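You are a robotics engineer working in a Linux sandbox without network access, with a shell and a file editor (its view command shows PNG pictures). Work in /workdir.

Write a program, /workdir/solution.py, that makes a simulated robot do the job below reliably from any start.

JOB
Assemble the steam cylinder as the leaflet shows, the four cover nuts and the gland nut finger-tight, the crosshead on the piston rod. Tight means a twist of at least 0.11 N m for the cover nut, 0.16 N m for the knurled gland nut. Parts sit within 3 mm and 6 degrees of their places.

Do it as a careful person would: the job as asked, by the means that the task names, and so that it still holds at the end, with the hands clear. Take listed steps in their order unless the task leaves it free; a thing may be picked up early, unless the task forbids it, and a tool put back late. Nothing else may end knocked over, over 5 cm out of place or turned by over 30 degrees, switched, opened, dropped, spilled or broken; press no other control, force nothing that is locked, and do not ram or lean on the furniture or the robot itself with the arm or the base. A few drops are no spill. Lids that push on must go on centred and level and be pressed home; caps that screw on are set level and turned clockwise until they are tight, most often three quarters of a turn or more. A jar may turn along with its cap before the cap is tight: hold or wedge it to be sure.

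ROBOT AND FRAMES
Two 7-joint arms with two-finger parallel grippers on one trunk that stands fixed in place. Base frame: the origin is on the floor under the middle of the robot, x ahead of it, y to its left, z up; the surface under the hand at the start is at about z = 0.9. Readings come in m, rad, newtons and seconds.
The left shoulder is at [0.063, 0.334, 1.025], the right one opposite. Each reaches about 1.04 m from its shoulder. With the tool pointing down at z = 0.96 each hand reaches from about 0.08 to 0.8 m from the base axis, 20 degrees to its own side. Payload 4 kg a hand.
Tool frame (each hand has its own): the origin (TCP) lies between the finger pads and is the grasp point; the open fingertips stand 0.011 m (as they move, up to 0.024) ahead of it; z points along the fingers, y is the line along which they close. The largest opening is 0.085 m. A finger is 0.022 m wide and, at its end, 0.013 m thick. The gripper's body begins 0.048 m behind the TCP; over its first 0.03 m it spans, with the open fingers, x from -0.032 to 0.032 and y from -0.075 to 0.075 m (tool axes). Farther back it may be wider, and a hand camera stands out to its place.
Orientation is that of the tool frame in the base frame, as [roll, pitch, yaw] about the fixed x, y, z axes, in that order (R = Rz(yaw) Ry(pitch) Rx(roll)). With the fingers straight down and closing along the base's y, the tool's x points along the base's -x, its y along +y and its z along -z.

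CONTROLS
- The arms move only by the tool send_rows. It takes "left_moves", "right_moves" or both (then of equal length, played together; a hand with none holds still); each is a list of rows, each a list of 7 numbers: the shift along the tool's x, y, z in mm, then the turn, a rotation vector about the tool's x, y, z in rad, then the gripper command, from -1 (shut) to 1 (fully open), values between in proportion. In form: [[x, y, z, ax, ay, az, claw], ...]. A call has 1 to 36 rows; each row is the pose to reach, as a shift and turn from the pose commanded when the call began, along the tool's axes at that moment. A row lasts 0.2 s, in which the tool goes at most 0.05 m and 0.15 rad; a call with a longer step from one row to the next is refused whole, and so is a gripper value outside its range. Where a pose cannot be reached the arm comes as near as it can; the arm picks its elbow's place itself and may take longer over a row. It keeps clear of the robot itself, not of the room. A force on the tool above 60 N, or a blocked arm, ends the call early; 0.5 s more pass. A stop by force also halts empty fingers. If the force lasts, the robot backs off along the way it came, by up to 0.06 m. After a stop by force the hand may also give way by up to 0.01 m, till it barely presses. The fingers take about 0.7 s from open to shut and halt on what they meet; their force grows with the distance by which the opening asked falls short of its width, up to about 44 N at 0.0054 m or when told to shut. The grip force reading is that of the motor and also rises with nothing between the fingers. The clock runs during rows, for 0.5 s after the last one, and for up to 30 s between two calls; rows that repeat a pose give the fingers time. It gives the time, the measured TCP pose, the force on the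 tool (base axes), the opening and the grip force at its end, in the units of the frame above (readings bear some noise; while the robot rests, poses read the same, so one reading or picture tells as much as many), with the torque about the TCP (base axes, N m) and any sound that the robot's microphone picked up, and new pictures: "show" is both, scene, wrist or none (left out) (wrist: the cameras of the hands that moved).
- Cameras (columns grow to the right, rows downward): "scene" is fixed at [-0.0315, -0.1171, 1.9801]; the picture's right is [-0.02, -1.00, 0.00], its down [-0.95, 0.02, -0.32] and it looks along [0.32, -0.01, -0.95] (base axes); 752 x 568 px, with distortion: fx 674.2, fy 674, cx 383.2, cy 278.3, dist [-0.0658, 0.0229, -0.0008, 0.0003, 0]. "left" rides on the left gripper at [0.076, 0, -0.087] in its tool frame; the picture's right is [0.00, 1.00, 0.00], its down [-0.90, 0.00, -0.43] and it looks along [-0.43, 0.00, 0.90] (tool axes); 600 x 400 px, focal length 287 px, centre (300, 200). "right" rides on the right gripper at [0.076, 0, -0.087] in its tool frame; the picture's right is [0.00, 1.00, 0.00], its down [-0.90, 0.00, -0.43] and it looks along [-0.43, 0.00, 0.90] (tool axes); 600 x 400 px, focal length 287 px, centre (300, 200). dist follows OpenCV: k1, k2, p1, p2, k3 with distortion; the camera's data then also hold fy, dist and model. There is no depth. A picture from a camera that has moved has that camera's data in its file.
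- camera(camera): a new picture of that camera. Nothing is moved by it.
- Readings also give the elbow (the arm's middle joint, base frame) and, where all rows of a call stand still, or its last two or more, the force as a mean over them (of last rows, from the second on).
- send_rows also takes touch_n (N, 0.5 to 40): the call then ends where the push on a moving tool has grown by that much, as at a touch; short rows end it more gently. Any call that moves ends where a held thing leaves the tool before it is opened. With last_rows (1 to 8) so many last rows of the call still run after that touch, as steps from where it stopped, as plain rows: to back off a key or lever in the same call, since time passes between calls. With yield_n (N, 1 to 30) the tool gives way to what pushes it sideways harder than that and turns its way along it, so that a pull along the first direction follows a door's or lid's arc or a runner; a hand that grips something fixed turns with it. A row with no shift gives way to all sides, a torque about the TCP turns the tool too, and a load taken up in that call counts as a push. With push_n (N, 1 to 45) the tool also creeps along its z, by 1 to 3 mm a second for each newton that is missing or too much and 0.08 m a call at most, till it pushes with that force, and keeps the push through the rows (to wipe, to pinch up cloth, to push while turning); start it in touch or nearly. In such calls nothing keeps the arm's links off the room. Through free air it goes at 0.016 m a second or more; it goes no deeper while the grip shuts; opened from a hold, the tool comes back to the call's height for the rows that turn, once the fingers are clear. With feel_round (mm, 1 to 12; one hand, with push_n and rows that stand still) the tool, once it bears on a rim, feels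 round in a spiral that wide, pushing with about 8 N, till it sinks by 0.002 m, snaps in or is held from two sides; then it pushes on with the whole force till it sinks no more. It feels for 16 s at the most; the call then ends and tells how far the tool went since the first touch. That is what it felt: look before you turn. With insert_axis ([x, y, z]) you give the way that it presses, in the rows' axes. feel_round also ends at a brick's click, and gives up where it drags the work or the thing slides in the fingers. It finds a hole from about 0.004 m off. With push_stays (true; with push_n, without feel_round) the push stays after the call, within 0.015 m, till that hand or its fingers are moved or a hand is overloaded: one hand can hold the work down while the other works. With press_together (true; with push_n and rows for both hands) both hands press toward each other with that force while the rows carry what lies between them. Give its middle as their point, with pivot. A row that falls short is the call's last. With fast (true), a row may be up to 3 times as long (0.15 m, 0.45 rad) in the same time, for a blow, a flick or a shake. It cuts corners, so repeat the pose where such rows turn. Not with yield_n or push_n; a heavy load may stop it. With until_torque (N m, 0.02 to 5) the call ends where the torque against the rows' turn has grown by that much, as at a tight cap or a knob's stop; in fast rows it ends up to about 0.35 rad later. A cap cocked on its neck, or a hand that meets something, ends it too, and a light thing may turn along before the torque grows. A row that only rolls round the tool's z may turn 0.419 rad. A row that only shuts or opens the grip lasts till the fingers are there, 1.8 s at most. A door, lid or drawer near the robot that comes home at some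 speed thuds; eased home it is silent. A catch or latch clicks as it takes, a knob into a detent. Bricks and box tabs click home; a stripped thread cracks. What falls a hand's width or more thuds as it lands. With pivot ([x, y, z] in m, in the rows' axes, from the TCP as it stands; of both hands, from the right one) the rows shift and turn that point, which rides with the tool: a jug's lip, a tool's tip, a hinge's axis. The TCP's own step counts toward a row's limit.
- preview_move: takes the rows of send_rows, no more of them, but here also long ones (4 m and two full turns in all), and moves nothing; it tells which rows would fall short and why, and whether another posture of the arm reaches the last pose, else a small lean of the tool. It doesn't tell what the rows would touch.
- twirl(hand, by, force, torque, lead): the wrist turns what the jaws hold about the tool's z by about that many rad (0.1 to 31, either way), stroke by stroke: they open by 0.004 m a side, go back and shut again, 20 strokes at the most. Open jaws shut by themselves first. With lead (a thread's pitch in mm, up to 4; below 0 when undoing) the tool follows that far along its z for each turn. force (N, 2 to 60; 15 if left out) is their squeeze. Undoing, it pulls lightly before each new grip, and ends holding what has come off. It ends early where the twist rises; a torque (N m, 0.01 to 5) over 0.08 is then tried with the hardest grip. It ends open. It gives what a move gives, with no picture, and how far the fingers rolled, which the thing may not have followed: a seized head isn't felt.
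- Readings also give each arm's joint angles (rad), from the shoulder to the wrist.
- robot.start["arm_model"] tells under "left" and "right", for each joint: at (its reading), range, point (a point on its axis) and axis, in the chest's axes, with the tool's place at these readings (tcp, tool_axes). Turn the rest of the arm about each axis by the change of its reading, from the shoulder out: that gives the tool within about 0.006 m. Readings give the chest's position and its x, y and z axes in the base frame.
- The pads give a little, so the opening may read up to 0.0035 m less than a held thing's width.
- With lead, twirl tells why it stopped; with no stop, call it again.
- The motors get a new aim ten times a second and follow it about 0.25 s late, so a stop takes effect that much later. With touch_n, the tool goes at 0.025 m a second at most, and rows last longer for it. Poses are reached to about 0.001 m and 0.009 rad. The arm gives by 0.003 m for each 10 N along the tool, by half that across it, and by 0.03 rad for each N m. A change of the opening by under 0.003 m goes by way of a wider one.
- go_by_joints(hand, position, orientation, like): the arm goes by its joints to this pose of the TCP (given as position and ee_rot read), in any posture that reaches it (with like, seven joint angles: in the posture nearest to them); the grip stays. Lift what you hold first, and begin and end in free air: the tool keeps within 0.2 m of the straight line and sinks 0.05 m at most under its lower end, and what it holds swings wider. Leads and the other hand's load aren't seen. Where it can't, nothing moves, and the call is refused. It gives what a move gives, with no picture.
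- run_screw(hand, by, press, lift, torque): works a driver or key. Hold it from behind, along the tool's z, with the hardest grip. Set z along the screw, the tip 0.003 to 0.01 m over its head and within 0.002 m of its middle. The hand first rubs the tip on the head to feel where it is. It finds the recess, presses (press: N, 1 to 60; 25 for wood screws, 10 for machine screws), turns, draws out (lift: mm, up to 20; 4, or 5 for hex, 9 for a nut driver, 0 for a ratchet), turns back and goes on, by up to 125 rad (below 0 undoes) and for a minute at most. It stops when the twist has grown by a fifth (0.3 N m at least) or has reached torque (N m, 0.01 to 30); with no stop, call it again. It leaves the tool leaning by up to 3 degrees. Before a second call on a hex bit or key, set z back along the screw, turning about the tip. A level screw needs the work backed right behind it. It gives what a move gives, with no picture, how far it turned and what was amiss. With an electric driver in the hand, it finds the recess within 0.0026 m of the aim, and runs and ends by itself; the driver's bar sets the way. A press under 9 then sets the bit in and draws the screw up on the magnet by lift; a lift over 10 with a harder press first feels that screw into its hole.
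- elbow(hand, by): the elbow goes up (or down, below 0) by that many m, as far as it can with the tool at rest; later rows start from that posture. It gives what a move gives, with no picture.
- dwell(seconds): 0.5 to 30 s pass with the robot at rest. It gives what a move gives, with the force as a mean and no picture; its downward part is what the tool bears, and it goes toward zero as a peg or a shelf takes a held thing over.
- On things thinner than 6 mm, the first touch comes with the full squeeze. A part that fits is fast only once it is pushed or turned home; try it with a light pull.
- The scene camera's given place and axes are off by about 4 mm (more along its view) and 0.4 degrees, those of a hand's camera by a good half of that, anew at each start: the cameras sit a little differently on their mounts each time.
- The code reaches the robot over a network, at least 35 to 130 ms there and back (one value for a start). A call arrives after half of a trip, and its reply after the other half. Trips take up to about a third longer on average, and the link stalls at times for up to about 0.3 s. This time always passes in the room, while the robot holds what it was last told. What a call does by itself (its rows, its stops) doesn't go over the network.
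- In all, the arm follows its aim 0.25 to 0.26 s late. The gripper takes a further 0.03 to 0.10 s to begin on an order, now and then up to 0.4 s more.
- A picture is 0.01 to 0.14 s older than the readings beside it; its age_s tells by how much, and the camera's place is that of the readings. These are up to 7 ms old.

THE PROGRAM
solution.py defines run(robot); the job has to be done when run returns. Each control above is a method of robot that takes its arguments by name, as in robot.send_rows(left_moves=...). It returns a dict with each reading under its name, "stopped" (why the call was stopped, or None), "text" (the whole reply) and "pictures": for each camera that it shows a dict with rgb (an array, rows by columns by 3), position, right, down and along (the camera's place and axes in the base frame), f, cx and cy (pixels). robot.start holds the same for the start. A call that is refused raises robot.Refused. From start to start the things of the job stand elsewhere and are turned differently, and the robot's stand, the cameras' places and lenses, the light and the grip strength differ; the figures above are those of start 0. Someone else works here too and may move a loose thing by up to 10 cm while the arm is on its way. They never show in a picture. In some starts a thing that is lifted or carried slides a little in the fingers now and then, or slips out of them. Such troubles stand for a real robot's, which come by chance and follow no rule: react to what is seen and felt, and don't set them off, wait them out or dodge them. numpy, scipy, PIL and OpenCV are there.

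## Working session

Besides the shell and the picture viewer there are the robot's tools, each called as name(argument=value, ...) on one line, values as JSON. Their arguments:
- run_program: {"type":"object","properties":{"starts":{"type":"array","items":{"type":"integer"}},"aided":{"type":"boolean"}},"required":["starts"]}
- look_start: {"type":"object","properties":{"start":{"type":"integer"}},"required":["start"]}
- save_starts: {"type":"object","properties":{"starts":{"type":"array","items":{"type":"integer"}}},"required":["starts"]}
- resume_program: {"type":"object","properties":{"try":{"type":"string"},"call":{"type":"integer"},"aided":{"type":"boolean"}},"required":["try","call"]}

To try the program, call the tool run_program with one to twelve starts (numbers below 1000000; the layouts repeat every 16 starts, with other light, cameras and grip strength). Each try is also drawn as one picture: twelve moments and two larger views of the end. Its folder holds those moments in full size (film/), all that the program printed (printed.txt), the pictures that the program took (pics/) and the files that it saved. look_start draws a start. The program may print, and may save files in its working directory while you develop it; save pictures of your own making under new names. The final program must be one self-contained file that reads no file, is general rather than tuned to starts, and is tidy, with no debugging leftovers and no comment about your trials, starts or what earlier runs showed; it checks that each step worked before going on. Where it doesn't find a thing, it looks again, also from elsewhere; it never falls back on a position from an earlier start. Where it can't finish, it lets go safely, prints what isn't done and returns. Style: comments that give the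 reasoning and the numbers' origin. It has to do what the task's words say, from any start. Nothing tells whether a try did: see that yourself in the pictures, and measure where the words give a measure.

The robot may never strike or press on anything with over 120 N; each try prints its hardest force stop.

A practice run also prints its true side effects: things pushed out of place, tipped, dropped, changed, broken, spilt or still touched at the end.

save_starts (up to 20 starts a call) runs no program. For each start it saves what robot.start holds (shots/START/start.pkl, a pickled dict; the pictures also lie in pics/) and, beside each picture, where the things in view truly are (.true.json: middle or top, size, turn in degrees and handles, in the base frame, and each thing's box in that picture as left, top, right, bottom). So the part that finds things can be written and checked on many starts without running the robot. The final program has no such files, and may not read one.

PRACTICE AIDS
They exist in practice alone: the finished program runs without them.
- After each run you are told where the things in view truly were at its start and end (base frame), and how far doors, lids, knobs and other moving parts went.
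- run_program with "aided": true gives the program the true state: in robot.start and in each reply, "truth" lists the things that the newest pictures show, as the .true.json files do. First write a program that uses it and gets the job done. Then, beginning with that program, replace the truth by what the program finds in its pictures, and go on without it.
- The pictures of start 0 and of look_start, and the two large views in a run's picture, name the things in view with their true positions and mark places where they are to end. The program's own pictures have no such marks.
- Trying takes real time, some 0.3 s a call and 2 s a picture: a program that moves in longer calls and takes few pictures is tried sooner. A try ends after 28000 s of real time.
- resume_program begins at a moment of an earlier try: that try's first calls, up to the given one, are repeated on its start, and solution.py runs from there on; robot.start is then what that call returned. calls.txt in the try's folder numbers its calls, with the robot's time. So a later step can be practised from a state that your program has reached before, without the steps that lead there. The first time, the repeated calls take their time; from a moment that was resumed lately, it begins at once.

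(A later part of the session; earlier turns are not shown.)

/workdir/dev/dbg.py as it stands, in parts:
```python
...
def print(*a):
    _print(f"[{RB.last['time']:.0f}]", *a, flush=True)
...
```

```bash
cd /workdir; cat src/d_arm.py; cat src/f_station.py
```

```text
# --------------------------------------------------------------------------------------- arms

CAMERA_PLACE = np.array([0.076, 0, -0.087])     # in the tool frame, from the brief
CAMERA_SLANT = np.arcsin(0.43)                  # between its view and the fingers
WIDE_OPEN = 0.085
HIGH = BENCH_HEIGHT + 0.32      # fingertips above the tallest thing, the 265 mm leaflet


class Arm:
    """One arm with its gripper and camera. `aim` is the commanded pose, `tool` the measured one."""

    def __init__(self, robot, side, bench):
        self.robot, self.side, self.bench = robot, side, bench
        self.sign = 1 if side == "left" else -1     # the right arm's joints 1, 5, 7 count backwards
        model = robot.start["arm_model"][side]
        chest = np.array(robot.start["chest position"])
        base, shoulder, _, elbow, _, wrist, _ = np.array(model["point"]) + chest
        self.shoulder = np.r_[base[:2], shoulder[2]]
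        self.upper, self.fore = length(elbow - shoulder), length(wrist - elbow)
        self.hand = length(model["tcp"] + chest - wrist)
        self.limits = np.array(model["range"])[:, 1]
        self.held = None                            # the part in the fingers, placed in the tool frame
        self.pinch = self.held_width = self.source = None       # how it was taken, and from where
        self.cant = 0.0                             # how far the hand is leaned over to carry it
        self.poked = False                          # a fingertip may have been in a small part's hole
        self._read(robot.start)
        self.aim, self.opening = self.tool, WIDE_OPEN
        self.lens = Lens(robot.start["pictures"][side], self.tool)

    def _read(self, reply):
        def own(name):
            return np.array(reply[f"{self.side}_{name}"])
        self.tool = pose(own("position"), Rotation.from_euler("xyz", own("ee_rot")).as_matrix())
        self.torque, self.squeeze = own("torque"), float(own("grip_force"))
        self.width, self.angles, self.elbow = float(own("gripper_width")), own("joint angles"), own("elbow")
        self.stopped = reply["stopped"]

    def joints(self, frames):
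        """Joint angles for tool poses with the elbow straight up, and whether each is in reach.
        With the elbow up, no link but the hand comes down among the things on the bench."""
        frames = np.asarray(frames)
        wrist = frames[..., :3, 3] - self.hand * frames[..., :3, 2] - self.shoulder
        span, bearing = length(wrist), np.arctan2(wrist[..., 1], wrist[..., 0])
        bend = np.arccos(np.clip((span ** 2 - self.upper ** 2 - self.fore ** 2)
                                 / (2 * self.upper * self.fore), -1, 1))
        lift = np.arccos(wrist[..., 2] / span) - np.arctan2(self.fore * np.sin(bend),
                                                            self.upper + self.fore * np.cos(bend))
        forearm = Rotation.from_euler("ZY", np.stack([bearing, lift + bend], -1)).as_matrix()
        rest = np.swapaxes(forearm, -1, -2) @ frames[..., :3, :3]
        twist = np.arctan2(rest[..., 1, 2], rest[..., 0, 2])
        nod = np.arccos(np.clip(rest[..., 2, 2], -1, 1))
        roll = np.arctan2(-rest[..., 2, 1], rest[..., 2, 0])
        # Margins to the joints' stops, to the stretched arm and to the straight wrist: near any
        # of them the arm swings its elbow out to keep up.
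        fine = ((bend > 0.4) & (bend < self.limits[3] - 0.08) & (np.abs(twist) < 1.5) & (nod > 0.3)
                & (nod < self.limits[5] - 0.04) & (np.abs(roll) < self.limits[6] - 0.2))
        return np.stack([-self.sign * bearing, lift, 0 * lift, bend, self.sign * twist, nod,
                         self.sign * roll], -1), fine

    def reaches(self, frames):
        return self.joints(frames)[1]

    def roll_of(self, frames):
        """The last joint's angle, counted about the tool's z."""
        return self.sign * self.joints(frames)[0][..., 6]

    def with_roll(self, frame, roll):
        return frame @ spun(roll - self.roll_of(frame))

    # ---- plain moves

    def _send(self, rows, **options):
        claw = np.clip(2 * self.opening / WIDE_OPEN - 1, -1, 1)
        rows = [[*map(float, row), float(claw)] for row in rows]
        self._read(self.robot.send_rows(**{f"{self.side}_moves": rows}, **options))

    def follow(self, frames, **options):
        """Pass through the poses, one per row. Tells whether the last one was come to."""
        for first in range(0, len(frames), 36):
            part, start = frames[first:first + 36], self.aim
            self._send([np.r_[within(start, frame[:3, 3]) / MM, turn_between(start, frame)]
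                        for frame in part], **options)
            self.aim = part[-1]
            if self.stopped:
                self.aim = self.tool
                if "row's line" in self.stopped:    # after a touch the aim stays on the path
                    way = unit(part[-1][:3, 3] - start[:3, 3])
                    self.aim = shifted(start, way * (way @ (self.tool - start)[:3, 3]))
                return False
        return True

    def line(self, goal, step=0.03, **options):
        """Go straight to a pose, `step` per row."""
        shift, twist = (goal - self.aim)[:3, 3], turn_between(self.aim, goal)
        count = max(1, int(np.ceil(max(length(shift) / step, length(twist) / 0.14))))
        return self.follow([shifted(self.aim, shift * part) @ pose(rotation=turn(twist * part))
                            for part in np.arange(1, count + 1) / count], **options)

    def shift(self, vector, **options):
        return self.line(shifted(self.aim, vector), **options)

    def grip(self, opening):
        self.opening = opening
        self._send([np.zeros(6)])
        if self.stopped:
            self.aim = self.tool

    def settle(self, goal, point=np.zeros(3)):
        """Go to a pose and nudge till a point that rides with the tool is right, seen from above:
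        friction in the joints leaves the hand up to 1 mm off."""
        offset = np.zeros(3)
        for _ in range(5):
            self.line(shifted(goal, offset), step=0.01)
            error = (carried(goal, point) - carried(self.tool, point)) * (1, 1, 0)
            if length(error) < 0.5 * MM:
                break
            offset = 0.5 * offset + 0.8 * error

    def touch(self, way, force):
        """Shift by `way` at 10 mm/s, at most till the push has grown by `force`; True at a touch."""
        return not self.shift(way, step=2 * MM, touch_n=force)

    def feel_round(self, force):
        """Push down and spiral out to 4 mm, till the held part finds its way on."""
        self._send([np.zeros(6)] * 2, push_n=force, feel_round=4)
        self.aim = self.tool

    def rub(self, way, force):
        """Shift by `way` at 10 mm/s while pressing along the fingers."""
        self.shift(way, step=2 * MM, push_n=force)
        self.aim = self.tool

    def withdraw(self, distance):
        if distance > MM:
            self.line(backed(self.aim, distance), step=0.012)

    def holds(self):
        return abs(self.width - self.held_width) < 3.5 * MM

    def check_hold(self):
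        if not self.holds():
            raise Trouble(f"the {self.held.shape.name} has slipped out of the fingers")

    def release(self):
        self.held, self.cant = None, 0.0
        self.grip(self.pinch.opening)

    def canted(self, frame):
        """A pose of the tool, leaned by `cant` about the underside of the held part."""
        pivot = self.held.frame[:3, 3]
        return frame @ pose(pivot, turn(self.cant * X)) @ pose(-pivot)

    def unwind(self, goal):
        """Roll back to a pose on the same axis; the last joint never goes through its stop."""
        self.roll(self.roll_of(goal) - self.roll_of(self.aim), within(self.aim, goal[:3, 3])[2])
        if length((self.aim - goal)[:3, 3]) > 0.3 * MM or length(turn_between(self.aim, goal)) > 0.004:
            self.line(goal)

    def twist(self, readings):
        """The torque against a clockwise roll, as the mean of readings that scatter by 0.03 N m."""
        torques = [self.torque]
        while len(torques) < readings:
            self._read(self.robot.dwell(seconds=0.5))
            torques.append(self.torque)
        return -np.mean(torques, 0) @ self.tool[:3, 2]

    def roll(self, angle, sink=0.0, **options):
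        """Turn about the fingers' axis, sinking along it. A row that hardly shifts may turn 0.419 rad."""
        count = 1 + int(abs(angle) / (0.41 if abs(sink) < 0.3 * MM * abs(angle) else 0.14))
        self._send([np.array([0, 0, sink / MM, 0, 0, angle]) * (row + 1) / count
                    for row in range(count)], **options)
        self.aim = self.tool if self.stopped else self.aim @ pose(sink * Z, turn(angle * Z))
        return not self.stopped

    def look(self):
        return View(self.robot.camera(camera=self.side)["pictures"][self.side], self.lens, self.width)

    # ---- planned moves

    def cloud(self):
        """Points on the hand and on what it holds, as in hand_points."""
        hand = hand_points(max(self.opening, self.width))
        if self.held is None:
            return hand
        load = carried(self.held.frame, self.held.shape.skin)
        return np.vstack([hand, np.c_[load, np.full(len(load), 2 * MM)]])

    def _leg(self, start, end):
        """Rows along a straight line, with the last joint turning evenly, never through its stop."""
        rolls = self.roll_of([start, end])
        shift = (end - start)[:3, 3]
        swing = length(end[:3, 2] - start[:3, 2]) + abs(rolls[1] - rolls[0])
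        count = max(1, int(np.ceil(max(length(shift) / 0.04, swing / 0.13))))
        while True:
            frames = [self.with_roll(pointed(shifted(start, shift * part),
                                             unit(start[:3, 2] + (end - start)[:3, 2] * part)),
                                     rolls[0] + (rolls[1] - rolls[0]) * part)
                      for part in np.arange(1, count) / count] + [end]
            if max(length(turn_between(a, b)) for a, b in zip([start] + frames, frames)) < 0.147:
                return frames
            count += 1 + count // 8

    def _raised(self, frame, height, like=None):
        """A pose with the fingers down above `frame`, drawn in toward the shoulder till in reach.
        Its last joint stands as at `frame`, or at `like`. A canted hand keeps its lean."""
        roll = np.clip(self.roll_of(frame if like is None else like), -2.8, 2.8)
        place = frame[:3, 3] - frame[:3, 2] * np.clip(height - frame[2, 3], 0, 0.1)
        place[2] = max(place[2], height)
        towards = unit((self.shoulder - place) * (1, 1, 0))
        rotation = frame[:3, :3] if self.cant else FINGERS_DOWN
        options = [self.with_roll(pose(place + towards * pull, rotation), roll)
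                   for pull in np.arange(0, 0.2, 0.02)]
        return options[np.argmax(self.reaches(options))]

    def _rows(self, corners, cloud, room):
        """Rows from corner to corner, or None if they leave the arm's reach or come nearer than
        `room` to anything."""
        frames = [frame for a, b in zip(corners, corners[1:]) if not np.allclose(a, b, atol=1e-4)
                  for frame in self._leg(a, b)] or corners[-1:]
        if not self.reaches(frames[-1:] + frames[1:]).all():
            return None
        poses = np.array([(shifted(b, (a - b)[:3, 3] / 2) @ pose(rotation=turn(turn_between(b, a) / 2)), b)
                          for a, b in zip(corners[:1] + frames, frames)]).reshape(-1, 4, 4)
        # At speed the hand cuts corners. So it needs more room once it is no longer over either
        # end, and takes half steps where it has little.
        away = np.min([length(poses[:, :2, 3] - end[:2, 3]) for end in (corners[0], corners[-1])], 0)
        rooms = self.bench.clearance(poses, cloud)
        if (rooms < np.minimum(room + np.maximum(away - 0.05, 0) / 8, 0.018)).any():
            return None
        return list(poses[(rooms < 0.012) | (np.arange(len(poses)) % 2 == 1)])

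    def route(self, goal):
        """The lowest way to the goal that stays in reach and clear of all things, or None."""
        cloud, ends = self.cloud(), (self.aim, goal)
        room = min(0.008, self.bench.clearance(ends, cloud).min() - MM)
        lowest = self.bench.headroom + cloud[:, 2].max()
        heights = lowest + np.array([0, 0.045, 0.09, 0.13, 0.17, 0.22])
        direct = length((goal - self.aim)[:2, 3]) < 0.08 or min(end[2, 3] for end in ends) > lowest
        arches = [[self._raised(end, height) for end in ends] for height in heights]
        for corners in [[]] + arches if direct else arches:
            frames = self._rows([self.aim, *corners, goal], cloud, room)
            if frames:
                return frames
        for room in (room, min(room, 3 * MM)):
            exits = [self._way_out(end, heights, cloud, room) for end in ends]
            frames = all(exits) and self._rows([self.aim, *exits[0], *exits[1][::-1], goal], cloud, room)
            if frames:
                return frames
        return None

    def _way_out(self, end, heights, cloud, room):
        """Corners from a pose to one high up near the body, or None. Far out the arm cannot rise
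        above the leaflet, and in a tight place the hand has to edge out before it may turn."""
        firsts = [end, backed(end, 0.06)] + [shifted(end, rise * Z + 0.02 * heading(side * 45 * DEG))
                                             for rise in (0.08, 0.03) for side in range(8)]
        for first in (first for first in firsts if self._rows([end, first], cloud, room)):
            for height, aside in itertools.product(heights, (0, 0.12, -0.12)):
                corners = [first, self._raised(first, height),
                           self._raised(pose((0.27, end[1, 3] + aside, HIGH), FINGERS_DOWN), HIGH, end)]
                if self._rows([end, *corners], cloud, room):
                    return corners
        return None

    def travel(self, goal):
        """Go to the goal by a clear route and come to rest; False if there is no such route."""
        frames = self.route(goal)
        if frames is None:
            return False
        frames.append(goal)
        for first in range(0, len(frames), 24):
            if not self.follow(frames[first:first + 24]):
                raise Trouble(f"the {self.side} arm was stopped on its way: {self.stopped}")
            if self.elbow_drift() > 0.06:
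                self._read(self.robot.elbow(hand=self.side, by=0.3))
        if length((self.tool - goal)[:3, 3]) > 2.5 * MM or length(turn_between(self.tool, goal)) > 0.02:
            self.aim = self.tool                    # the commanded pose was not quite the one believed
            self.line(goal)
        return True

    def elbow_drift(self):
        """How far the elbow is from straight up. It wanders as the arm follows rows."""
        bearing, lift = self.joints(self.aim)[0][:2]
        return length(self.shoulder - self.elbow
< truncated lines 284-514 >
...spare).mean() > 0.4:
            return 0.0
        if seen.score < CERTAIN and is_upright(part):
            self.bench.things.remove(part)
            places = part.frame[:3, 3] + lattice(spread(0.015, 1.5 * MM), spread(0.015, 1.5 * MM), 0)
            other = fit(part.shape, upright(part.shape, min(10 * DEG, 6 * MM / part.shape.reach)),
                        places, views, self.bench, RESTING)
            self.bench.things.append(part)
            seen = other if other.score > seen.score + 0.05 else seen
        if seen.score < (FAINT if length(seen.middle - part.middle) < 2 * MM else LIKELY):
            self.bench.blanks.append(part.middle)
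            raise Trouble(f"the {part.shape.name} is not where it was", part.middle)
        part.frame, part.score = seen.frame, seen.score
        part.shape = by_colour(part, views, self.bench)
        if part.shape is not before.shape:
            return np.inf
        if not part.shape.period:   # a round part has no turn of its own
            part.frame = pointed(pose(seen.frame[:3, 3], before.frame[:3, :3]), seen.frame[:3, 2])
        return length(carried(part.frame, part.shape.skin) - carried(before.frame, part.shape.skin)).max()

    def sight_held(self, arm, leeway):
        """See how the part sits in the hand that is to fit it. False if it does not show, or is tipped."""
        arm.check_hold()
        view, shape = arm.look(), arm.held.shape
        # A fit finds edges within 2 mm, so it starts from several guesses. Gasket and cover are held
        # by round faces, on which they may also have turned.
        guesses = [view.tool @ spun(yaw * DEG) @ shifted(arm.held.frame, shift)
                   for yaw in ((0, 4, -4, 8, -8, 12, -12) if shape in (GASKET, COVER) else (0,))
                   for shift in np.outer([0, 3, -3, 6, -6], np.eye(3)[leeway[:3].argmax()]) * MM]
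        seen = max((refine(Thing(shape, guess), [view], self.bench, leeway, axes=view.tool[:3, :3])
                    for guess in guesses), key=lambda seen: seen.score)
        self.note("grip", seen, view)
        held = np.linalg.inv(view.tool) @ seen.frame
        if seen.score < FAINT or np.pi - lean_of(held) > 7 * DEG:
            return False
        # The turn of a small part is known better from the pads on its faces than from a picture.
        # So is its lean, unless a large part has plainly swung between the pads.
        turned = held if shape in (GASKET, COVER) else arm.held.frame
        swung = shape.reach > 0.05 and np.pi - lean_of(held) > 1.5 * DEG
        arm.held = Thing(shape, pointed(pose(held[:3, 3], turned[:3, :3]), held[:3, 2] if swung else -Z))
        return True

    def note(self, *what):
        pass

    # ---- handling

    def take(self, part, grasp):
        """Take the part and lift it. False if it turns out to lie so differently that the grasp
        has to be planned anew."""
        arm, pinch, name = self.use(grasp.arm), grasp.pinch, part.shape.name
        grip = np.linalg.inv(part.frame) @ grasp.tool       # the grasp follows the part as it is seen
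        arm.opening = pinch.opening
        self.go(arm, backed(grasp.tool, HOVER))
        if self.sight(arm, part) > 4 * MM:
            return False
        try:
            if not arm.line(backed(part.frame @ grip, 0.014), step=5 * MM, touch_n=6):
                raise Trouble(f"the hand met something on its way to the {name}", part.middle)
            if self.sight(arm, part) > 4 * MM:
                return False
            tool = part.frame @ grip
            arm.line(backed(tool, 0.012))
            arm.poked = part.shape.reach < 0.02
            # Heights read up to 1.5 mm wrong, so go 2 mm deeper unless the fingertips touch.
            if arm.touch(tool[:3, 2] * 0.014, 4):
                if within(tool, arm.tool[:3, 3])[2] < -3 * MM:
                    raise Trouble(f"the fingers could not get round the {name}", part.middle)
                arm.line(backed(arm.aim, 1.2 * MM))
            arm.grip(0.0)
            # The pads give by up to 3.5 mm; a nut may be held across its flats or its corners.
            if not -3.5 * MM < arm.width - pinch.width < (2 * MM if grasp.square else 5 * MM):
                width = arm.width
                self.bench.blanks += [part.middle] * (width < 5 * MM)
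                arm.grip(pinch.opening)
                raise Trouble(f"the fingers shut to {width / MM:.0f} mm on the {name}", part.middle)
            # Closing has centred the part between the pads; along them it stays where it was.
            off = within(arm.tool, carried(tool, 0.02 * Z)) - 0.02 * Z
            arm.held = Thing(part.shape, shifted(np.linalg.inv(grip), off * (1, 0, 1)))
            arm.pinch, arm.held_width, arm.source, arm.poked = pinch, arm.width, part, False
            self.bench.things.remove(part)
            if grasp.square:
                self.sight_held(arm, GRIPPED)
        except Trouble:
            self.bench.mishaps.append(grasp.tool)
            raise
        finally:
            if not arm.held:
                arm.withdraw(HOVER - max(0, -within(part.frame @ grip, arm.aim[:3, 3])[2]))
        self.lift(arm)
        arm.check_hold()
        return True

    def lift(self, arm):
        """Raise the part just taken. The pads' friction bears 0.55 of the grip force, so a weak grip
        hardly holds the 11 N cover: leaned by 30 degrees, the lower finger takes an eighth off that load."""
        if arm.source.middle[2] > self.bench.height + 0.08:         # it may hang on a stud or the rod
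            return arm.shift(0.06 * Z, step=5 * MM, touch_n=20)
        if arm.held.shape is COVER and (arm.squeeze < 23 or self.tries > 2):
            inward = np.sign(within(arm.aim, arm.shoulder)[1])      # the wrist goes toward the shoulder
            for arm.cant in inward * np.array([30, -30, 20, -20]) * DEG:
                # It is first tipped on its rim, 62 mm from its middle, and only then lifted off.
                way = [arm.canted(backed(arm.aim, rise)) for rise in (0.031, 0.045, HOVER)]
                if arm.reaches(way).all() and self.bench.clearance(way[1:], arm.cloud()).min() > 3 * MM:
                    return arm.line(way[0]) and arm.line(way[-1], step=5 * MM)
            arm.cant = 0.0
        arm.withdraw(HOVER)

    def spots(self, arm, shape):
        """Clear places on the bench for a part that this arm brings, the best first."""
        if shape is GASKET:                     # from the flat bench it could not be picked up again
            yield from (thing.frame[:3, 3] + STAND.height * Z
                        for thing in self.bench.things if thing.shape is STAND)
        elif (shape.reach > 0.05 and is_upright(arm.source)
              and arm.source.frame[2, 3] < self.bench.height + 0.02):
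            yield arm.source.frame[:3, 3]       # a large part is best put back where it was
        cell = 5 * MM
        xs, ys = np.arange(BENCH_FRONT, 0.2, cell), np.arange(-0.55, 0.35, cell)
        places = self.place(0, 0) + lattice(xs, ys, 0)
        free = (self.bench.distance(places + 2.5 * MM * Z) > 2 * MM).reshape(len(xs), len(ys))
        free[0] = False
        room = cv2.distanceTransform(free.astype(np.uint8), cv2.DIST_L2, 5).ravel() * cell
        edge = places[:, 0] - places[0, 0]
        # Room round it counts most; then a short way, the left hand's own side, and being far
        # enough from the bench's edge for a dropped part to stay on it.
        worth = (np.minimum(room, shape.reach + 0.04) - 0.04 * length(places - arm.tool[:3, 3])
                 - 0.1 * np.maximum(0.05 - places[:, 1], 0) - (places[:, 1] < -CROSSING) / 10
                 + 0.2 * np.minimum(edge, 0.1))
        # Close to the cylinder the hand has no room, and behind it on the right the leaflet is in the way.
        x, y, _ = (places - self.cylinder.middle).T
        worth[(np.hypot(x, y) < 0.135) | ((x > 0) & (y < 0.1))] = -1
        worth[(room < shape.half[0] + cell) | (edge < 0.045) | (arm.sign * places[:, 1] < -CROSSING)] = -1
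        while worth.max() > -1:
            place = places[worth.argmax()]
            worth[length(places - place) < 0.025] = -1
            yield place

    def laid(self, arm, place, yaw, righting):
        """The tool pose that puts the held part on a place. If `righting`, that is upright, or so near
        to it that the part rights itself or at least comes off its head; otherwise it is as it lay."""
        held, steepest = arm.held, STEEPEST - DEG
        tool = spun(yaw) @ np.linalg.inv(held.frame)
        short = np.pi - lean_of(tool) - steepest
        if not righting or (short > held.shape.rights and lean_of(arm.source.frame) < 110 * DEG):
            tool = spun(yaw) @ arm.source.frame @ np.linalg.inv(held.frame)
        elif short > 0:
            tool = pointed(tool, unit(tool[:3, 2] * (1, 1, 0)) * np.sin(steepest) - Z * np.cos(steepest))
        points = np.vstack([hand_points(arm.pinch.opening, arm.held_width)[:, :3],
                            carried(held.frame, held.shape.skin)])
        return shifted(tool, place - np.r_[carried(tool, held.middle)[:2], carried(tool, points)[:, 2].min()])

    def placings(self, arm):
        """Tool poses at which to let go of the held part, each with the part as it will then lie. First come
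        those after which the left hand can take it well, then any that right it, and last its old place."""
        held, cloud = arm.held, hand_points(arm.pinch.opening, arm.held_width)
        places = list(itertools.islice(self.spots(arm, held.shape), 60))
        demands = (True, True), (True, False), (False, False)
        for (righting, choosy), place in itertools.product(demands, places):
            tools = np.array([self.laid(arm, place, yaw, righting) for yaw in np.arange(24) * 15 * DEG])
            tools = tools[workable(arm, tools) & workable(arm, tools + pose(0.025 * Z) - pose())]
            for tool in sorted(tools, key=lambda tool: abs(arm.roll_of(tool) - arm.roll_of(arm.aim))):
                part = landed(Thing(held.shape, tool @ held.frame), place[2])
                body = carried(part.frame, held.shape.skin) + 4 * MM * Z
                if (side_room(shifted(tool, 2 * MM * Z), cloud, self.bench, []) < 2 * MM
                        or self.bench.distance(body).min() < 2 * MM):
                    continue
                regrasp = choosy and best_grasp([self.left], part, self.bench, only_square=is_upright(part))
                if not choosy or (regrasp and regrasp.stands and (regrasp.cost < 3 or not is_upright(part))):
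                    yield tool, part
        yield arm.source.frame @ np.linalg.inv(held.frame), arm.source

    def set_down(self, arm):
        """Put the held part on the bench and draw the hand back."""
        for tool, part in self.placings(arm):
            if arm.travel(shifted(tool, 0.025 * Z)):
                arm.check_hold()
                arm.touch(-0.033 * Z, 3 + 60 * part.shape.reach)
                arm.check_hold()
                arm.release()
                self.bench.things.append(part)
                arm.withdraw(HOVER)
                return part
        raise Hopeless(f"there is no free place to set the {arm.held.shape.name} down")

    def wipe(self, arm):
        """A nut or ring may wedge, out of the camera's sight, on a fingertip that has been in its hole.
        The tips then touch the bench some 9 mm early, and a firm rub or two takes it off.
        Gives the places where they rubbed."""
        arm.poked, rubbed, way = False, [], 0.02 * X
        for place in itertools.islice(self.spots(arm, RING), 60):
            tool = arm.with_roll(pose(place + (fingertip(arm.width) + 2 * MM) * Z, FINGERS_DOWN),
                                 np.clip(arm.roll_of(arm.aim), -2.5, 2.5))
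            if (len(rubbed) < 4 and all(length(place - other) > 0.05 for other in rubbed)
                    and all(side_room(end, arm.cloud(), self.bench, []) > 2 * MM
                            for end in (tool, shifted(tool, way)))
                    and arm.travel(backed(tool, 0.018))):
                arm.touch(-0.026 * Z, 3)
                wedged = arm.tool[2, 3] > tool[2, 3] + MM
                self.note("wipe", arm.tool[2, 3] - tool[2, 3])
                if wedged:
                    arm.rub(way, 20)
                    rubbed.append(place)
                arm.withdraw(HOVER)
                if not wedged:
                    break
        return rubbed

    def drag(self, part):
        """Press lightly on a part that lies too close to something, and draw it into the open.
        False if there is no way to."""
        for arm, tool, way in drags(self.arms, part, self.bench, self.chance):
            self.use(arm).opening = 0.0
            if arm.travel(backed(tool, HOVER)):
                self.note("drag", part, arm, tool, way)
                if arm.line(backed(tool, 0.012), step=5 * MM, touch_n=6):
                    arm.settle(backed(tool, 0.008))
                    if arm.touch(tool[:3, 2] * 0.024, 3):
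                        arm.rub(way, 5)
                        part.frame, arm.poked = shifted(part.frame, way), True
                arm.withdraw(HOVER)
                self.recover(part.middle)
                return True
        return False

    def shift_out(self, part):
        """Bring a part that cannot be taken squarely to a better place, or at least nearer to that.
        A small part is dragged rather than taken by a poor grasp, the more so once tries have failed."""
        grasp = best_grasp(self.arms, part, self.bench)
        poor = grasp is None or (grasp.cost > (18 if self.tries < 2 else 12) and part.shape.reach < 0.02)
        if poor and self.drag(part):
            return
        if grasp is None:
            raise Trouble(f"the {part.shape.name} lies where the fingers cannot get at it", part.middle)
        if self.take(part, grasp):
            self.set_down(grasp.arm)

    def fetch(self, shape):
        """End with a part of this kind held squarely in the left hand."""
        for _ in range(8):
            part = self.locate(shape)
            grasp = best_grasp([self.left], part, self.bench, only_square=True)
            if grasp is None or grasp.cost > 7.5:
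                self.shift_out(part)
            elif self.take(part, grasp):
                return
        raise Trouble(f"the {shape.name} would not come to lie where it can be taken", part.middle)

    def recover(self, place):
        """Empty the hands, and look again where things may have changed: round a place, if one is given."""
        places = [] if place is None else [place]
        for arm in self.arms:
            if arm.held and arm.holds():
                self.set_down(arm)
            elif arm.held:
                arm.release()
                places = [arm.tool[:3, 3]]
            elif arm.poked:
                places += self.wipe(arm)[-1:]
        for place in places:
            self.look_round(place)
```

```bash
cd /workdir; ls; ls runs | tail -20; ls runs/*057* | head -30
```

```text
__pycache__
data
dev
pics
runs
shots
solution.py
src
start0
v
056_start406
056_start501
056_start512
056_start518
056_start538
056_start546
056_start617
057_start704
057_start705
057_start706
057_start707
057_start712
057_start713
057_start714
057_start715
057_start716
057_start717
057_start718
057_start719
058_start707
runs/057_start704:
calls.txt
film
film.png
pics
printed.txt
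solution.py

runs/057_start705:
calls.txt
film
film.png
pics
printed.txt
solution.py

runs/057_start706:
calls.txt
film
film.png
pics
printed.txt
solution.py

runs/057_start707:
calls.txt
film
film.png
pics
printed.txt
```

```bash
cd /workdir; sed -n 1,180p src/f_station.py; sed -n 280,335p src/d_arm.py
```

```text
# ------------------------------------------------------------- finding and moving loose parts

# Large parts come first: once they are known, their holes cannot be taken for rings.
PARTS = {GASKET: 1, COVER: 1, PISTON: 1, GLAND: 1, CROSSHEAD: 1, RING: 2, BUSH: 1, NUT: 4}
# Between them these views show all sides of the cylinder and the bench to both sides of it.
# Each is aimed at x, y from the cylinder, facing an azimuth, at a slant (degrees), from a distance.
TOURS = {"left": [(-0.08, -0.08, 0, 25, 0.32), (-0.05, 0.22, 45, 25, 0.32), (0.12, 0.25, 90, 5, 0.3),
                  (0, 0, 90, 25, 0.32), (0.03, 0, 180, 25, 0.32), (0.14, -0.02, 250, 15, 0.32),
                  (0, 0, 270, 35, 0.33), (-0.1, -0.15, 290, 25, 0.3)],
         "right": [(-0.1, -0.25, 0, 25, 0.3), (-0.1, -0.48, -45, 25, 0.3), (-0.1, -0.42, -90, 5, 0.3),
                   (-0.1, -0.4, 180, 15, 0.3), (-0.1, -0.3, 90, 35, 0.32)]}
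BENCH_FRONT = -0.188    # the bench's edge, from the cylinder
WORK_AREA = np.array([0.03, -0.07, 0]), (0.23, 0.55)    # its middle, from the cylinder, and half its size
# Leeways, as for refine. One view hardly tells height, so that stays with what the part rests on.
PROPPED = np.array([5 * MM, 5 * MM, 0.2 * MM, 0.05, 0.05, 0.2])
# In the tool's axes. The pads fix a held part's turn about x. As it is gripped, its depth between
# the fingers is known from what it rests on; what slides later on goes along the fingers.
GRIPPED = np.array([2 * MM, 1 * MM, 0.2 * MM, 0.005, 0.01, 0.05])
HELD = np.array([0.3 * MM, 1 * MM, 3 * MM, 0.005, 0.03, 0.05])


class Station:
    """What is known of the bench, and the means to take parts from it and to set them down."""

    def __init__(self, robot):
        self.bench = Bench()
        self.left, self.right = self.arms = [Arm(robot, side, self.bench) for side in ("left", "right")]
        self.cylinder = self.leaflet = None
        self.fitted = []            # the parts that are on the cylinder
        self.tries = 0              # how often the present step has failed
        self.chance = np.random.default_rng(0)

    def loose(self, shape=None):
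        return [thing for thing in self.bench.things
                if thing.shape in PARTS and thing not in self.fitted and shape in (None, thing.shape)]

    def missing(self, shape):
        return PARTS[shape] - sum(thing.shape is shape for thing in self.bench.things)

    def use(self, arm):
        """Only one arm is over the bench at a time."""
        (self.right if arm is self.left else self.left).park()
        return arm

    def go(self, arm, goal):
        if not arm.travel(goal):
            raise Trouble(f"there is no clear way for the {arm.side} arm")

    # ---- looking

    def survey(self):
        """Find the fixtures, calibrate both cameras and find the parts."""
        self.find_fixtures()
        views, shift = [], -0.02 * (self.tries % 3)
        for arm in self.arms:
            own = self.tour(arm, shift)
            if not calibrate(own, self.bench):
                own += self.tour(arm, shift + 0.04)
                if not calibrate(own, self.bench):
                    raise Trouble(f"the {arm.side} camera's views of the bench do not agree")
            # The hand that does the fitting is the one to measure the cylinder.
            if arm is self.left:
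                self.measure(self.cylinder, own)
            views += own
        self.measure(self.leaflet, views)
        # The board is of the same wood as the bench, so that only some of its edges show.
        find(BOARD, 1, self.place(-0.1, -0.24), (0.1, 0.1), views, self.bench, least=0.3)
        self.take_stock(views, self.place(*WORK_AREA[0]), WORK_AREA[1])

    def place(self, x, y, z=0.0):
        return carried(self.cylinder.frame, np.array([x, y, z]))

    def measure(self, fixture, views):
        """Take a fixture's pose anew, now that the cameras are calibrated: the first look is good to 6 mm."""
        self.bench.things.remove(fixture)
        guesses = [shifted(fixture.frame, shift) for shift in lattice(*[spread(6 * MM, 6 * MM)] * 2, 0)]
        fits = [refine(Thing(fixture.shape, guess), views, self.bench, RESTING, 4 * MM) for guess in guesses]
        seen = refine(max(fits, key=lambda seen: seen.score), views, self.bench, RESTING)
        self.bench.things.append(fixture)
        self.note("measure", seen, fixture)
        if seen.score < LIKELY:
            raise Trouble(f"the {fixture.shape.name} does not look as it should")
        fixture.frame = seen.frame

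    def find_fixtures(self):
        """Look from high up, where nothing can be hit, till cylinder and leaflet are seen.
        The cameras are not yet calibrated, which lowers the scores."""
        self.bench.things, views = [], []
        for arm in self.arms[::-1]:
            arm.lens.error = np.eye(4)
            arm.unfold()
        for x, y, yaw, least in ((0.27, 0.25, 0.15, 0.44), (0.3, 0.2, 0.7, 0.41),
                                 (0.36, 0.3, 0.3, 0.38), (0.27, 0.3, 1.2, 0.34)):
            for arm in self.arms:
                arm.travel(pose((x, arm.sign * y, HIGH), turn(arm.sign * yaw * Z) @ FINGERS_DOWN))
                views.append(arm.look())
            cylinder = find(CYLINDER, 1, np.array([0.45, 0.1, 0]), (0.2, 0.3), views, self.bench, least)
            if cylinder:
                # The leaflet stands to its right. Its long edges would also fit one column of its print
                # farther along, 0.1 m, so the search is widened only when it has failed.
                self.cylinder, half = cylinder[0], 0.04 * (1 + self.tries // 2)
                leaflet = find(LEAFLET, 1, self.place(0.1, -0.36), (half, half), views, self.bench, least)
                if leaflet:
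                    self.leaflet = leaflet[0]
                    self.bench.things += [Thing(shape, self.cylinder.frame) for shape in BYSTANDERS]
                    return
            self.bench.things = []
        raise Trouble("the cylinder and its leaflet are not to be seen")

    def tour(self, arm, shift=0.0):
        """Pictures of this arm's side of the bench; a `shift` gives other viewpoints."""
        self.use(arm)
        views = [arm.look_at(self.place(x + shift, y + shift), azimuth * DEG + 10 * shift, distance,
                             slant * DEG) for x, y, azimuth, slant, distance in TOURS[arm.side]]
        return [view for view in views if view]

    def take_stock(self, views, middle, half):
        """Within `half` (x, y) of a place, check the known parts and look for all that are missing."""
        def inside(thing, margin=0.0):
            return (np.abs(thing.middle - middle)[:2] < np.add(half, margin)).all()

        for part in filter(inside, self.loose()):
            seen = refine(part, views, self.bench, RESTING if is_upright(part) else LEANING)
            if seen.shown > 0.8 and seen.score < max(part.score - 0.15, FAINT):
                self.bench.things.remove(part)
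            elif seen.score > LIKELY:
                part.shape = by_colour(part, views, self.bench)
        tower = self.cylinder if inside(self.cylinder, 0.05) else None
        for shape in PARTS:
            count = self.missing(shape) + (self.missing(BUSH) if shape is RING else 0)
            if count > 0 and shape is not BUSH:
                for part in find(shape, count, middle, half, views, self.bench, tower=tower):
                    under = shifted(pose(part.frame[:3, 3]), -STAND.height * Z)
                    if (shape is GASKET and abs(under[2, 3] - self.bench.height) < 2 * MM
                            and all(thing.shape is not STAND for thing in self.bench.things)):
                        self.bench.things.append(Thing(STAND, under))

    def look_round(self, place, distance=0.33):
        """Find anew what lies near a place: a part may be moved by 0.1 m, or roll as far."""
        arm = self.use(self.left if place[1] > -0.1 else self.right)
        doubted = [part for part in self.loose() if length(part.middle - place) < 0.005]
        place = place * (1, 1, 0) + self.bench.height * Z
        views = [arm.look_at(place, azimuth, distance, 20 * DEG) for azimuth in np.arange(4) * np.pi / 2]
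        for part in doubted:
            self.bench.things.remove(part)
        self.take_stock([view for view in views if view], place, (0.14, 0.14))

    def look_everywhere(self, shift=0.0):
        """Search the whole bench. A polished face that mirrors the wood has weak edges, so for
        a part that is still missing the two best faint fits are looked at from close by."""
        views = self.tour(self.left, shift) + self.tour(self.right, shift)
        area = self.place(*WORK_AREA[0]), np.add(WORK_AREA[1], abs(shift))
        self.take_stock(views, *area)
        for shape in PARTS:
            faint = find(shape, 2, *area, views, self.bench, FAINT) if self.missing(shape) > 0 else []
            for part in faint:
                self.bench.things.remove(part)
            for part in faint:
                if self.missing(shape) > 0:
                    self.look_round(part.middle, 0.2 + 1.5 * shape.reach)

    def locate(self, shape):
        """The loose part of this kind that lies nearest to the cylinder; those in doubt come last."""
        for shift in (0.0, 0.04, -0.04, 0.02):
            if not self.loose(shape):
                print(f"looking over the whole bench for a {shape.name}")
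                self.look_everywhere(shift)
        if not self.loose(shape):
            raise Hopeless(f"no {shape.name} is to be seen")
        return min(self.loose(shape), key=lambda part: (part.score < CLEAR,
                                                        length(part.middle - self.cylinder.middle)))

    def sight(self, arm, part):
        """Look at a part that the hand is over and note where it is. Gives how far it has moved."""
        views, before = [arm.look()], Thing(part.shape, part.frame)
        seen = refine(part, views, self.bench, RESTING if is_upright(part) else PROPPED)
        # The flange may come between camera and fingertips; so near the lens, 1 mm of it hides much.
        body, spare = carried(part.frame, part.shape.skin[::5]), 4 * DEG * (seen.score < CLEAR)
        if self.bench.hides(body, views[0].eye, [part], spare).mean() > 0.4:
            return 0.0
    def elbow_drift(self):
        """How far the elbow is from straight up. It wanders as the arm follows rows."""
        bearing, lift = self.joints(self.aim)[0][:2]
        return length(self.shoulder - self.elbow
                      + self.upper * (np.sin(lift) * heading(-self.sign * bearing) + np.cos(lift) * Z))

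    def straighten(self):
        """Take the posture that `joints` expects. The hand strays meanwhile, so it must be high up."""
        angles = self.joints(self.aim)[0]
        if np.abs(self.angles - angles).max() > 0.4:
            try:
                self._read(self.robot.go_by_joints(
                    hand=self.side, position=self.aim[:3, 3].tolist(), like=angles.tolist(),
                    orientation=Rotation.from_matrix(self.aim[:3, :3]).as_euler("xyz").tolist()))
            except self.robot.Refused:      # nothing has moved; raising the elbow does most of it
                self._read(self.robot.elbow(hand=self.side, by=0.3))

    def viewpoints(self, target, azimuth, distance, slant=CAMERA_SLANT):
        """Tool poses in reach that show the target, the nearest first to the view asked for:
        from `distance`, facing `azimuth`, at `slant` from straight down."""
        options = []
        for swing, tip, back in itertools.product(np.arange(-60, 61, 20) * DEG,
                                                  np.array([0, -12, 12]) * DEG, (0, 0.04, -0.04, 0.08)):
            rotation = turn((azimuth + swing) * Z) @ turn((CAMERA_SLANT - slant - tip) * Y) @ FINGERS_DOWN
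            # The target is put 6 degrees above the picture's middle, well clear of the fingers.
            sight = turn((6 * DEG - CAMERA_SLANT) * Y) @ Z * (distance + back)
            options.append((abs(swing) + 2 * abs(tip) + 6 * abs(back),
                            pose(target - rotation @ (CAMERA_PLACE + sight), rotation)))
        frames = np.array([frame for _, frame in sorted(options, key=lambda option: option[0])])
        return frames[self.reaches(frames)]

    def look_at(self, target, azimuth, distance, slant):
        """A picture of the target from about the view asked for, or None if there is none to be had."""
        for frame in self.viewpoints(target, azimuth, distance, slant):
            if (frame[2, 3] - fingertip(self.opening) > self.bench.headroom
                    and self.bench.clearance([frame], self.cloud())[0] > 0.012 and self.travel(frame)):
                return self.look()
        return None

    def unfold(self):
        """From wherever the hand starts, with the bench still unknown, to a high pose near the body."""
        inward = unit((self.shoulder - self.aim[:3, 3]) * (1, 1, 0))
        self.shift(0.03 * inward + max(0, HIGH - 0.02 - self.aim[2, 3]) * Z)
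        self.line(self.with_roll(pose((0.27, self.sign * 0.25, HIGH), FINGERS_DOWN),
                                 np.clip(self.sign * self.angles[6], -2.5, 2.5)))
        self.straighten()

    def park(self):
        """Go up beside the own shoulder, where the other arm never comes."""
        place = np.r_[self.shoulder[:2] + (0.15, self.sign * 0.22), HIGH]
        if length(self.aim[:3, 3] - place) > 0.01 and not self.travel(
                self.with_roll(pose(place, FINGERS_DOWN), np.clip(self.roll_of(self.aim), -2.5, 2.5))):
            raise Trouble(f"the {self.side} arm has no clear way back")
        self.straighten()
```

```bash
cd /workdir; cat runs/057_start707/printed.txt; sed -n '640,690p' runs/057_start707/calls.txt | cut -c1-220
```

```text
trying again: the right camera's views of the bench do not agree
done: finding the things
done: gasket
done: piston
done: room round the cylinder
done: back cover
trying again: the cover nut is not where it was
done: cover nut 1
done: cover nut 2
done: cover nut 3
trying again: the cover nut has not taken to its thread
trying again: the cover nut has slipped out of the fingers
trying again: the cover nut has slipped out of the fingers
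trying again: the cover nut has slipped out of the fingers
trying again: the cover nut is not where it was
looking over the whole bench for a cover nut
looking over the whole bench for a cover nut
looking over the whole bench for a cover nut
looking over the whole bench for a cover nut
looking over the whole bench for a cover nut
looking over the whole bench for a cover nut
looking over the whole bench for a cover nut
looking over the whole bench for a cover nut
looking over the whole bench for a cover nut
giving up: no cover nut is to be seen. Not done: cover nut 4, neck bush, packing ring 1, packing ring 2, gland nut, crosshead
640 1120.9 s send_rows
641 1122.4 s send_rows
642 1124.5 s send_rows
643 1125.6 s send_rows
644 1127.7 s send_rows
645 1128.7 s send_rows
646 1130.8 s send_rows
647 1131.8 s send_rows
648 1133.9 s send_rows
649 1135.4 s send_rows
650 1137.5 s send_rows
651 1138.5 s send_rows
652 1140.6 s send_rows
653 1142.0 s send_rows
654 1144.1 s send_rows
655 1145.1 s send_rows
656 1147.2 s send_rows
657 1148.6 s send_rows
658 1151.0 s send_rows
659 1152.0 s send_rows
660 1154.1 s send_rows
661 1155.5 s send_rows
662 1157.6 s send_rows
663 1158.6 s send_rows
664 1160.8 s send_rows
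665 1161.8 s send_rows
666 1164.0 s send_rows
667 1165.0 s send_rows
668 1166.4 s send_rows
669 1168.2 s send_rows
670 1173.7 s send_rows
671 1175.1 s send_rows
672 1175.9 s send_rows
673 1176.0 s camera
674 1179.5 s send_rows
675 1179.6 s camera
676 1183.4 s send_rows
677 1183.5 s camera
678 1187.3 s send_rows
679 1187.4 s camera
680 1203.0 s send_rows
681 1204.1 s elbow
682 1204.2 s camera
683 1207.4 s send_rows
684 1207.5 s camera
685 1208.5 s send_rows
686 1210.7 s send_rows
687 1211.8 s send_rows
688 1211.9 s camera
689 1213.8 s send_rows
690 1214.8 s send_rows
```

```bash
cd /workdir; python3 - <<'E'
import re
L=[l.split() for l in open('runs/057_start707/calls.txt')]
L=[l for l in L if l and l[0].isdigit()]
t=[float(l[1]) for l in L]
s=''
for i in range(330,672):
    n=L[i][3]
    s+=(f"\n[{L[i][0]} cam] " if n=='camera' else f"{t[i]-t[i-1]:.1f}{'' if n=='send_rows' else n[0]} ")
print(s)
E
```

```text
0.8 1.1d 1.0d 1.1d 1.0 0.9 0.8 0.7 1.0 1.9 2.3 
[342 cam] 3.1 
[344 cam] 0.8 2.2 1.0 
[348 cam] 1.9 3.4 
[351 cam] 1.3 0.8 0.8 0.8 1.5 7.5 1.2 0.9 0.8 1.0 2.2 1.0 2.1 1.4 2.1 1.4 2.1 1.0 2.1 1.1 2.1 1.0 2.1 1.2 2.1 1.0 2.1 1.4 2.1 1.0 2.1 1.9 2.1 1.0 2.1 1.0 2.1 1.0 2.2 1.0 2.1 1.0 2.1 1.8 2.2 1.0 2.1 1.8 2.2 1.0 2.1 1.8 2.1 1.2 2.1 1.9 2.1 1.0 2.2 1.8 2.1 1.0 2.1 2.1 2.1 1.0 2.1 1.8 2.3 1.1 2.0 1.5 2.1 1.2 2.1 1.9 2.1 1.0 2.2 1.0 2.1 1.2 1.0 1.0 0.8 0.8 1.1d 1.1d 1.1d 1.0 0.9 0.8 0.8 1.0 1.8 2.7 
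[448 cam] 3.2 
[450 cam] 0.8 2.3 1.0 
[454 cam] 1.9 3.4 
[457 cam] 1.4 0.8 0.8 0.8 0.8 0.8 1.9 1.0 0.8 0.8 1.0 2.2 1.1 2.1 0.8 1.0 2.1 1.0 2.2 1.0 2.1 1.0 2.1 1.2 2.4 1.0 2.1 1.0 2.1 1.0 2.1 1.0 2.2 1.0 2.1 1.0 2.1 1.0 2.2 1.0 2.1 1.0 2.1 1.0 2.2 1.0 2.1 1.0 2.1 1.0 2.1 1.0 2.2 1.0 2.1 1.0 2.1 1.0 2.2 1.0 2.2 1.0 2.1 1.0 2.2 1.0 2.1 1.0 2.2 0.9 2.2 1.0 2.1 1.0 2.1 1.0 2.1 1.0 2.3 1.0 2.1 1.0 2.1 1.0 1.1 1.0 0.8 0.8 1.1d 1.0d 1.1d 1.0 0.8 0.8 0.9 1.5 1.8 10.9 1.8e 1.6 
[558 cam] 3.1 
[560 cam] 0.9 2.2 0.9 1.9 5.6 3.8 1.0 1.8 2.2 
[570 cam] 4.2 
[572 cam] 3.1 
[574 cam] 0.9 2.0 1.0 
[578 cam] 1.9 5.6 
[581 cam] 1.3 0.8 0.8 0.8 1.5 1.0 1.6 0.8 0.8 0.8 0.8 0.8 1.0 2.1 1.5 2.0 0.8 1.2 2.0 1.1 2.1 1.0 2.1 1.0 2.1 1.0 2.1 1.4 2.1 1.0 2.1 1.9 2.3 1.0 2.2 1.4 2.3 1.0 2.1 1.4 2.3 1.0 2.3 1.4 2.1 1.2 2.1 1.5 2.1 1.2 2.1 1.5 2.1 1.0 2.1 1.4 2.2 1.0 2.1 1.5 2.1 1.1 2.1 1.0 2.1 1.0 2.1 1.5 2.1 1.0 2.1 1.4 2.1 1.0 2.1 1.4 2.4 1.0 2.1 1.4 2.1 1.0 2.2 1.0 2.2 1.0 1.4 1.8 5.5 1.4 0.8 
```

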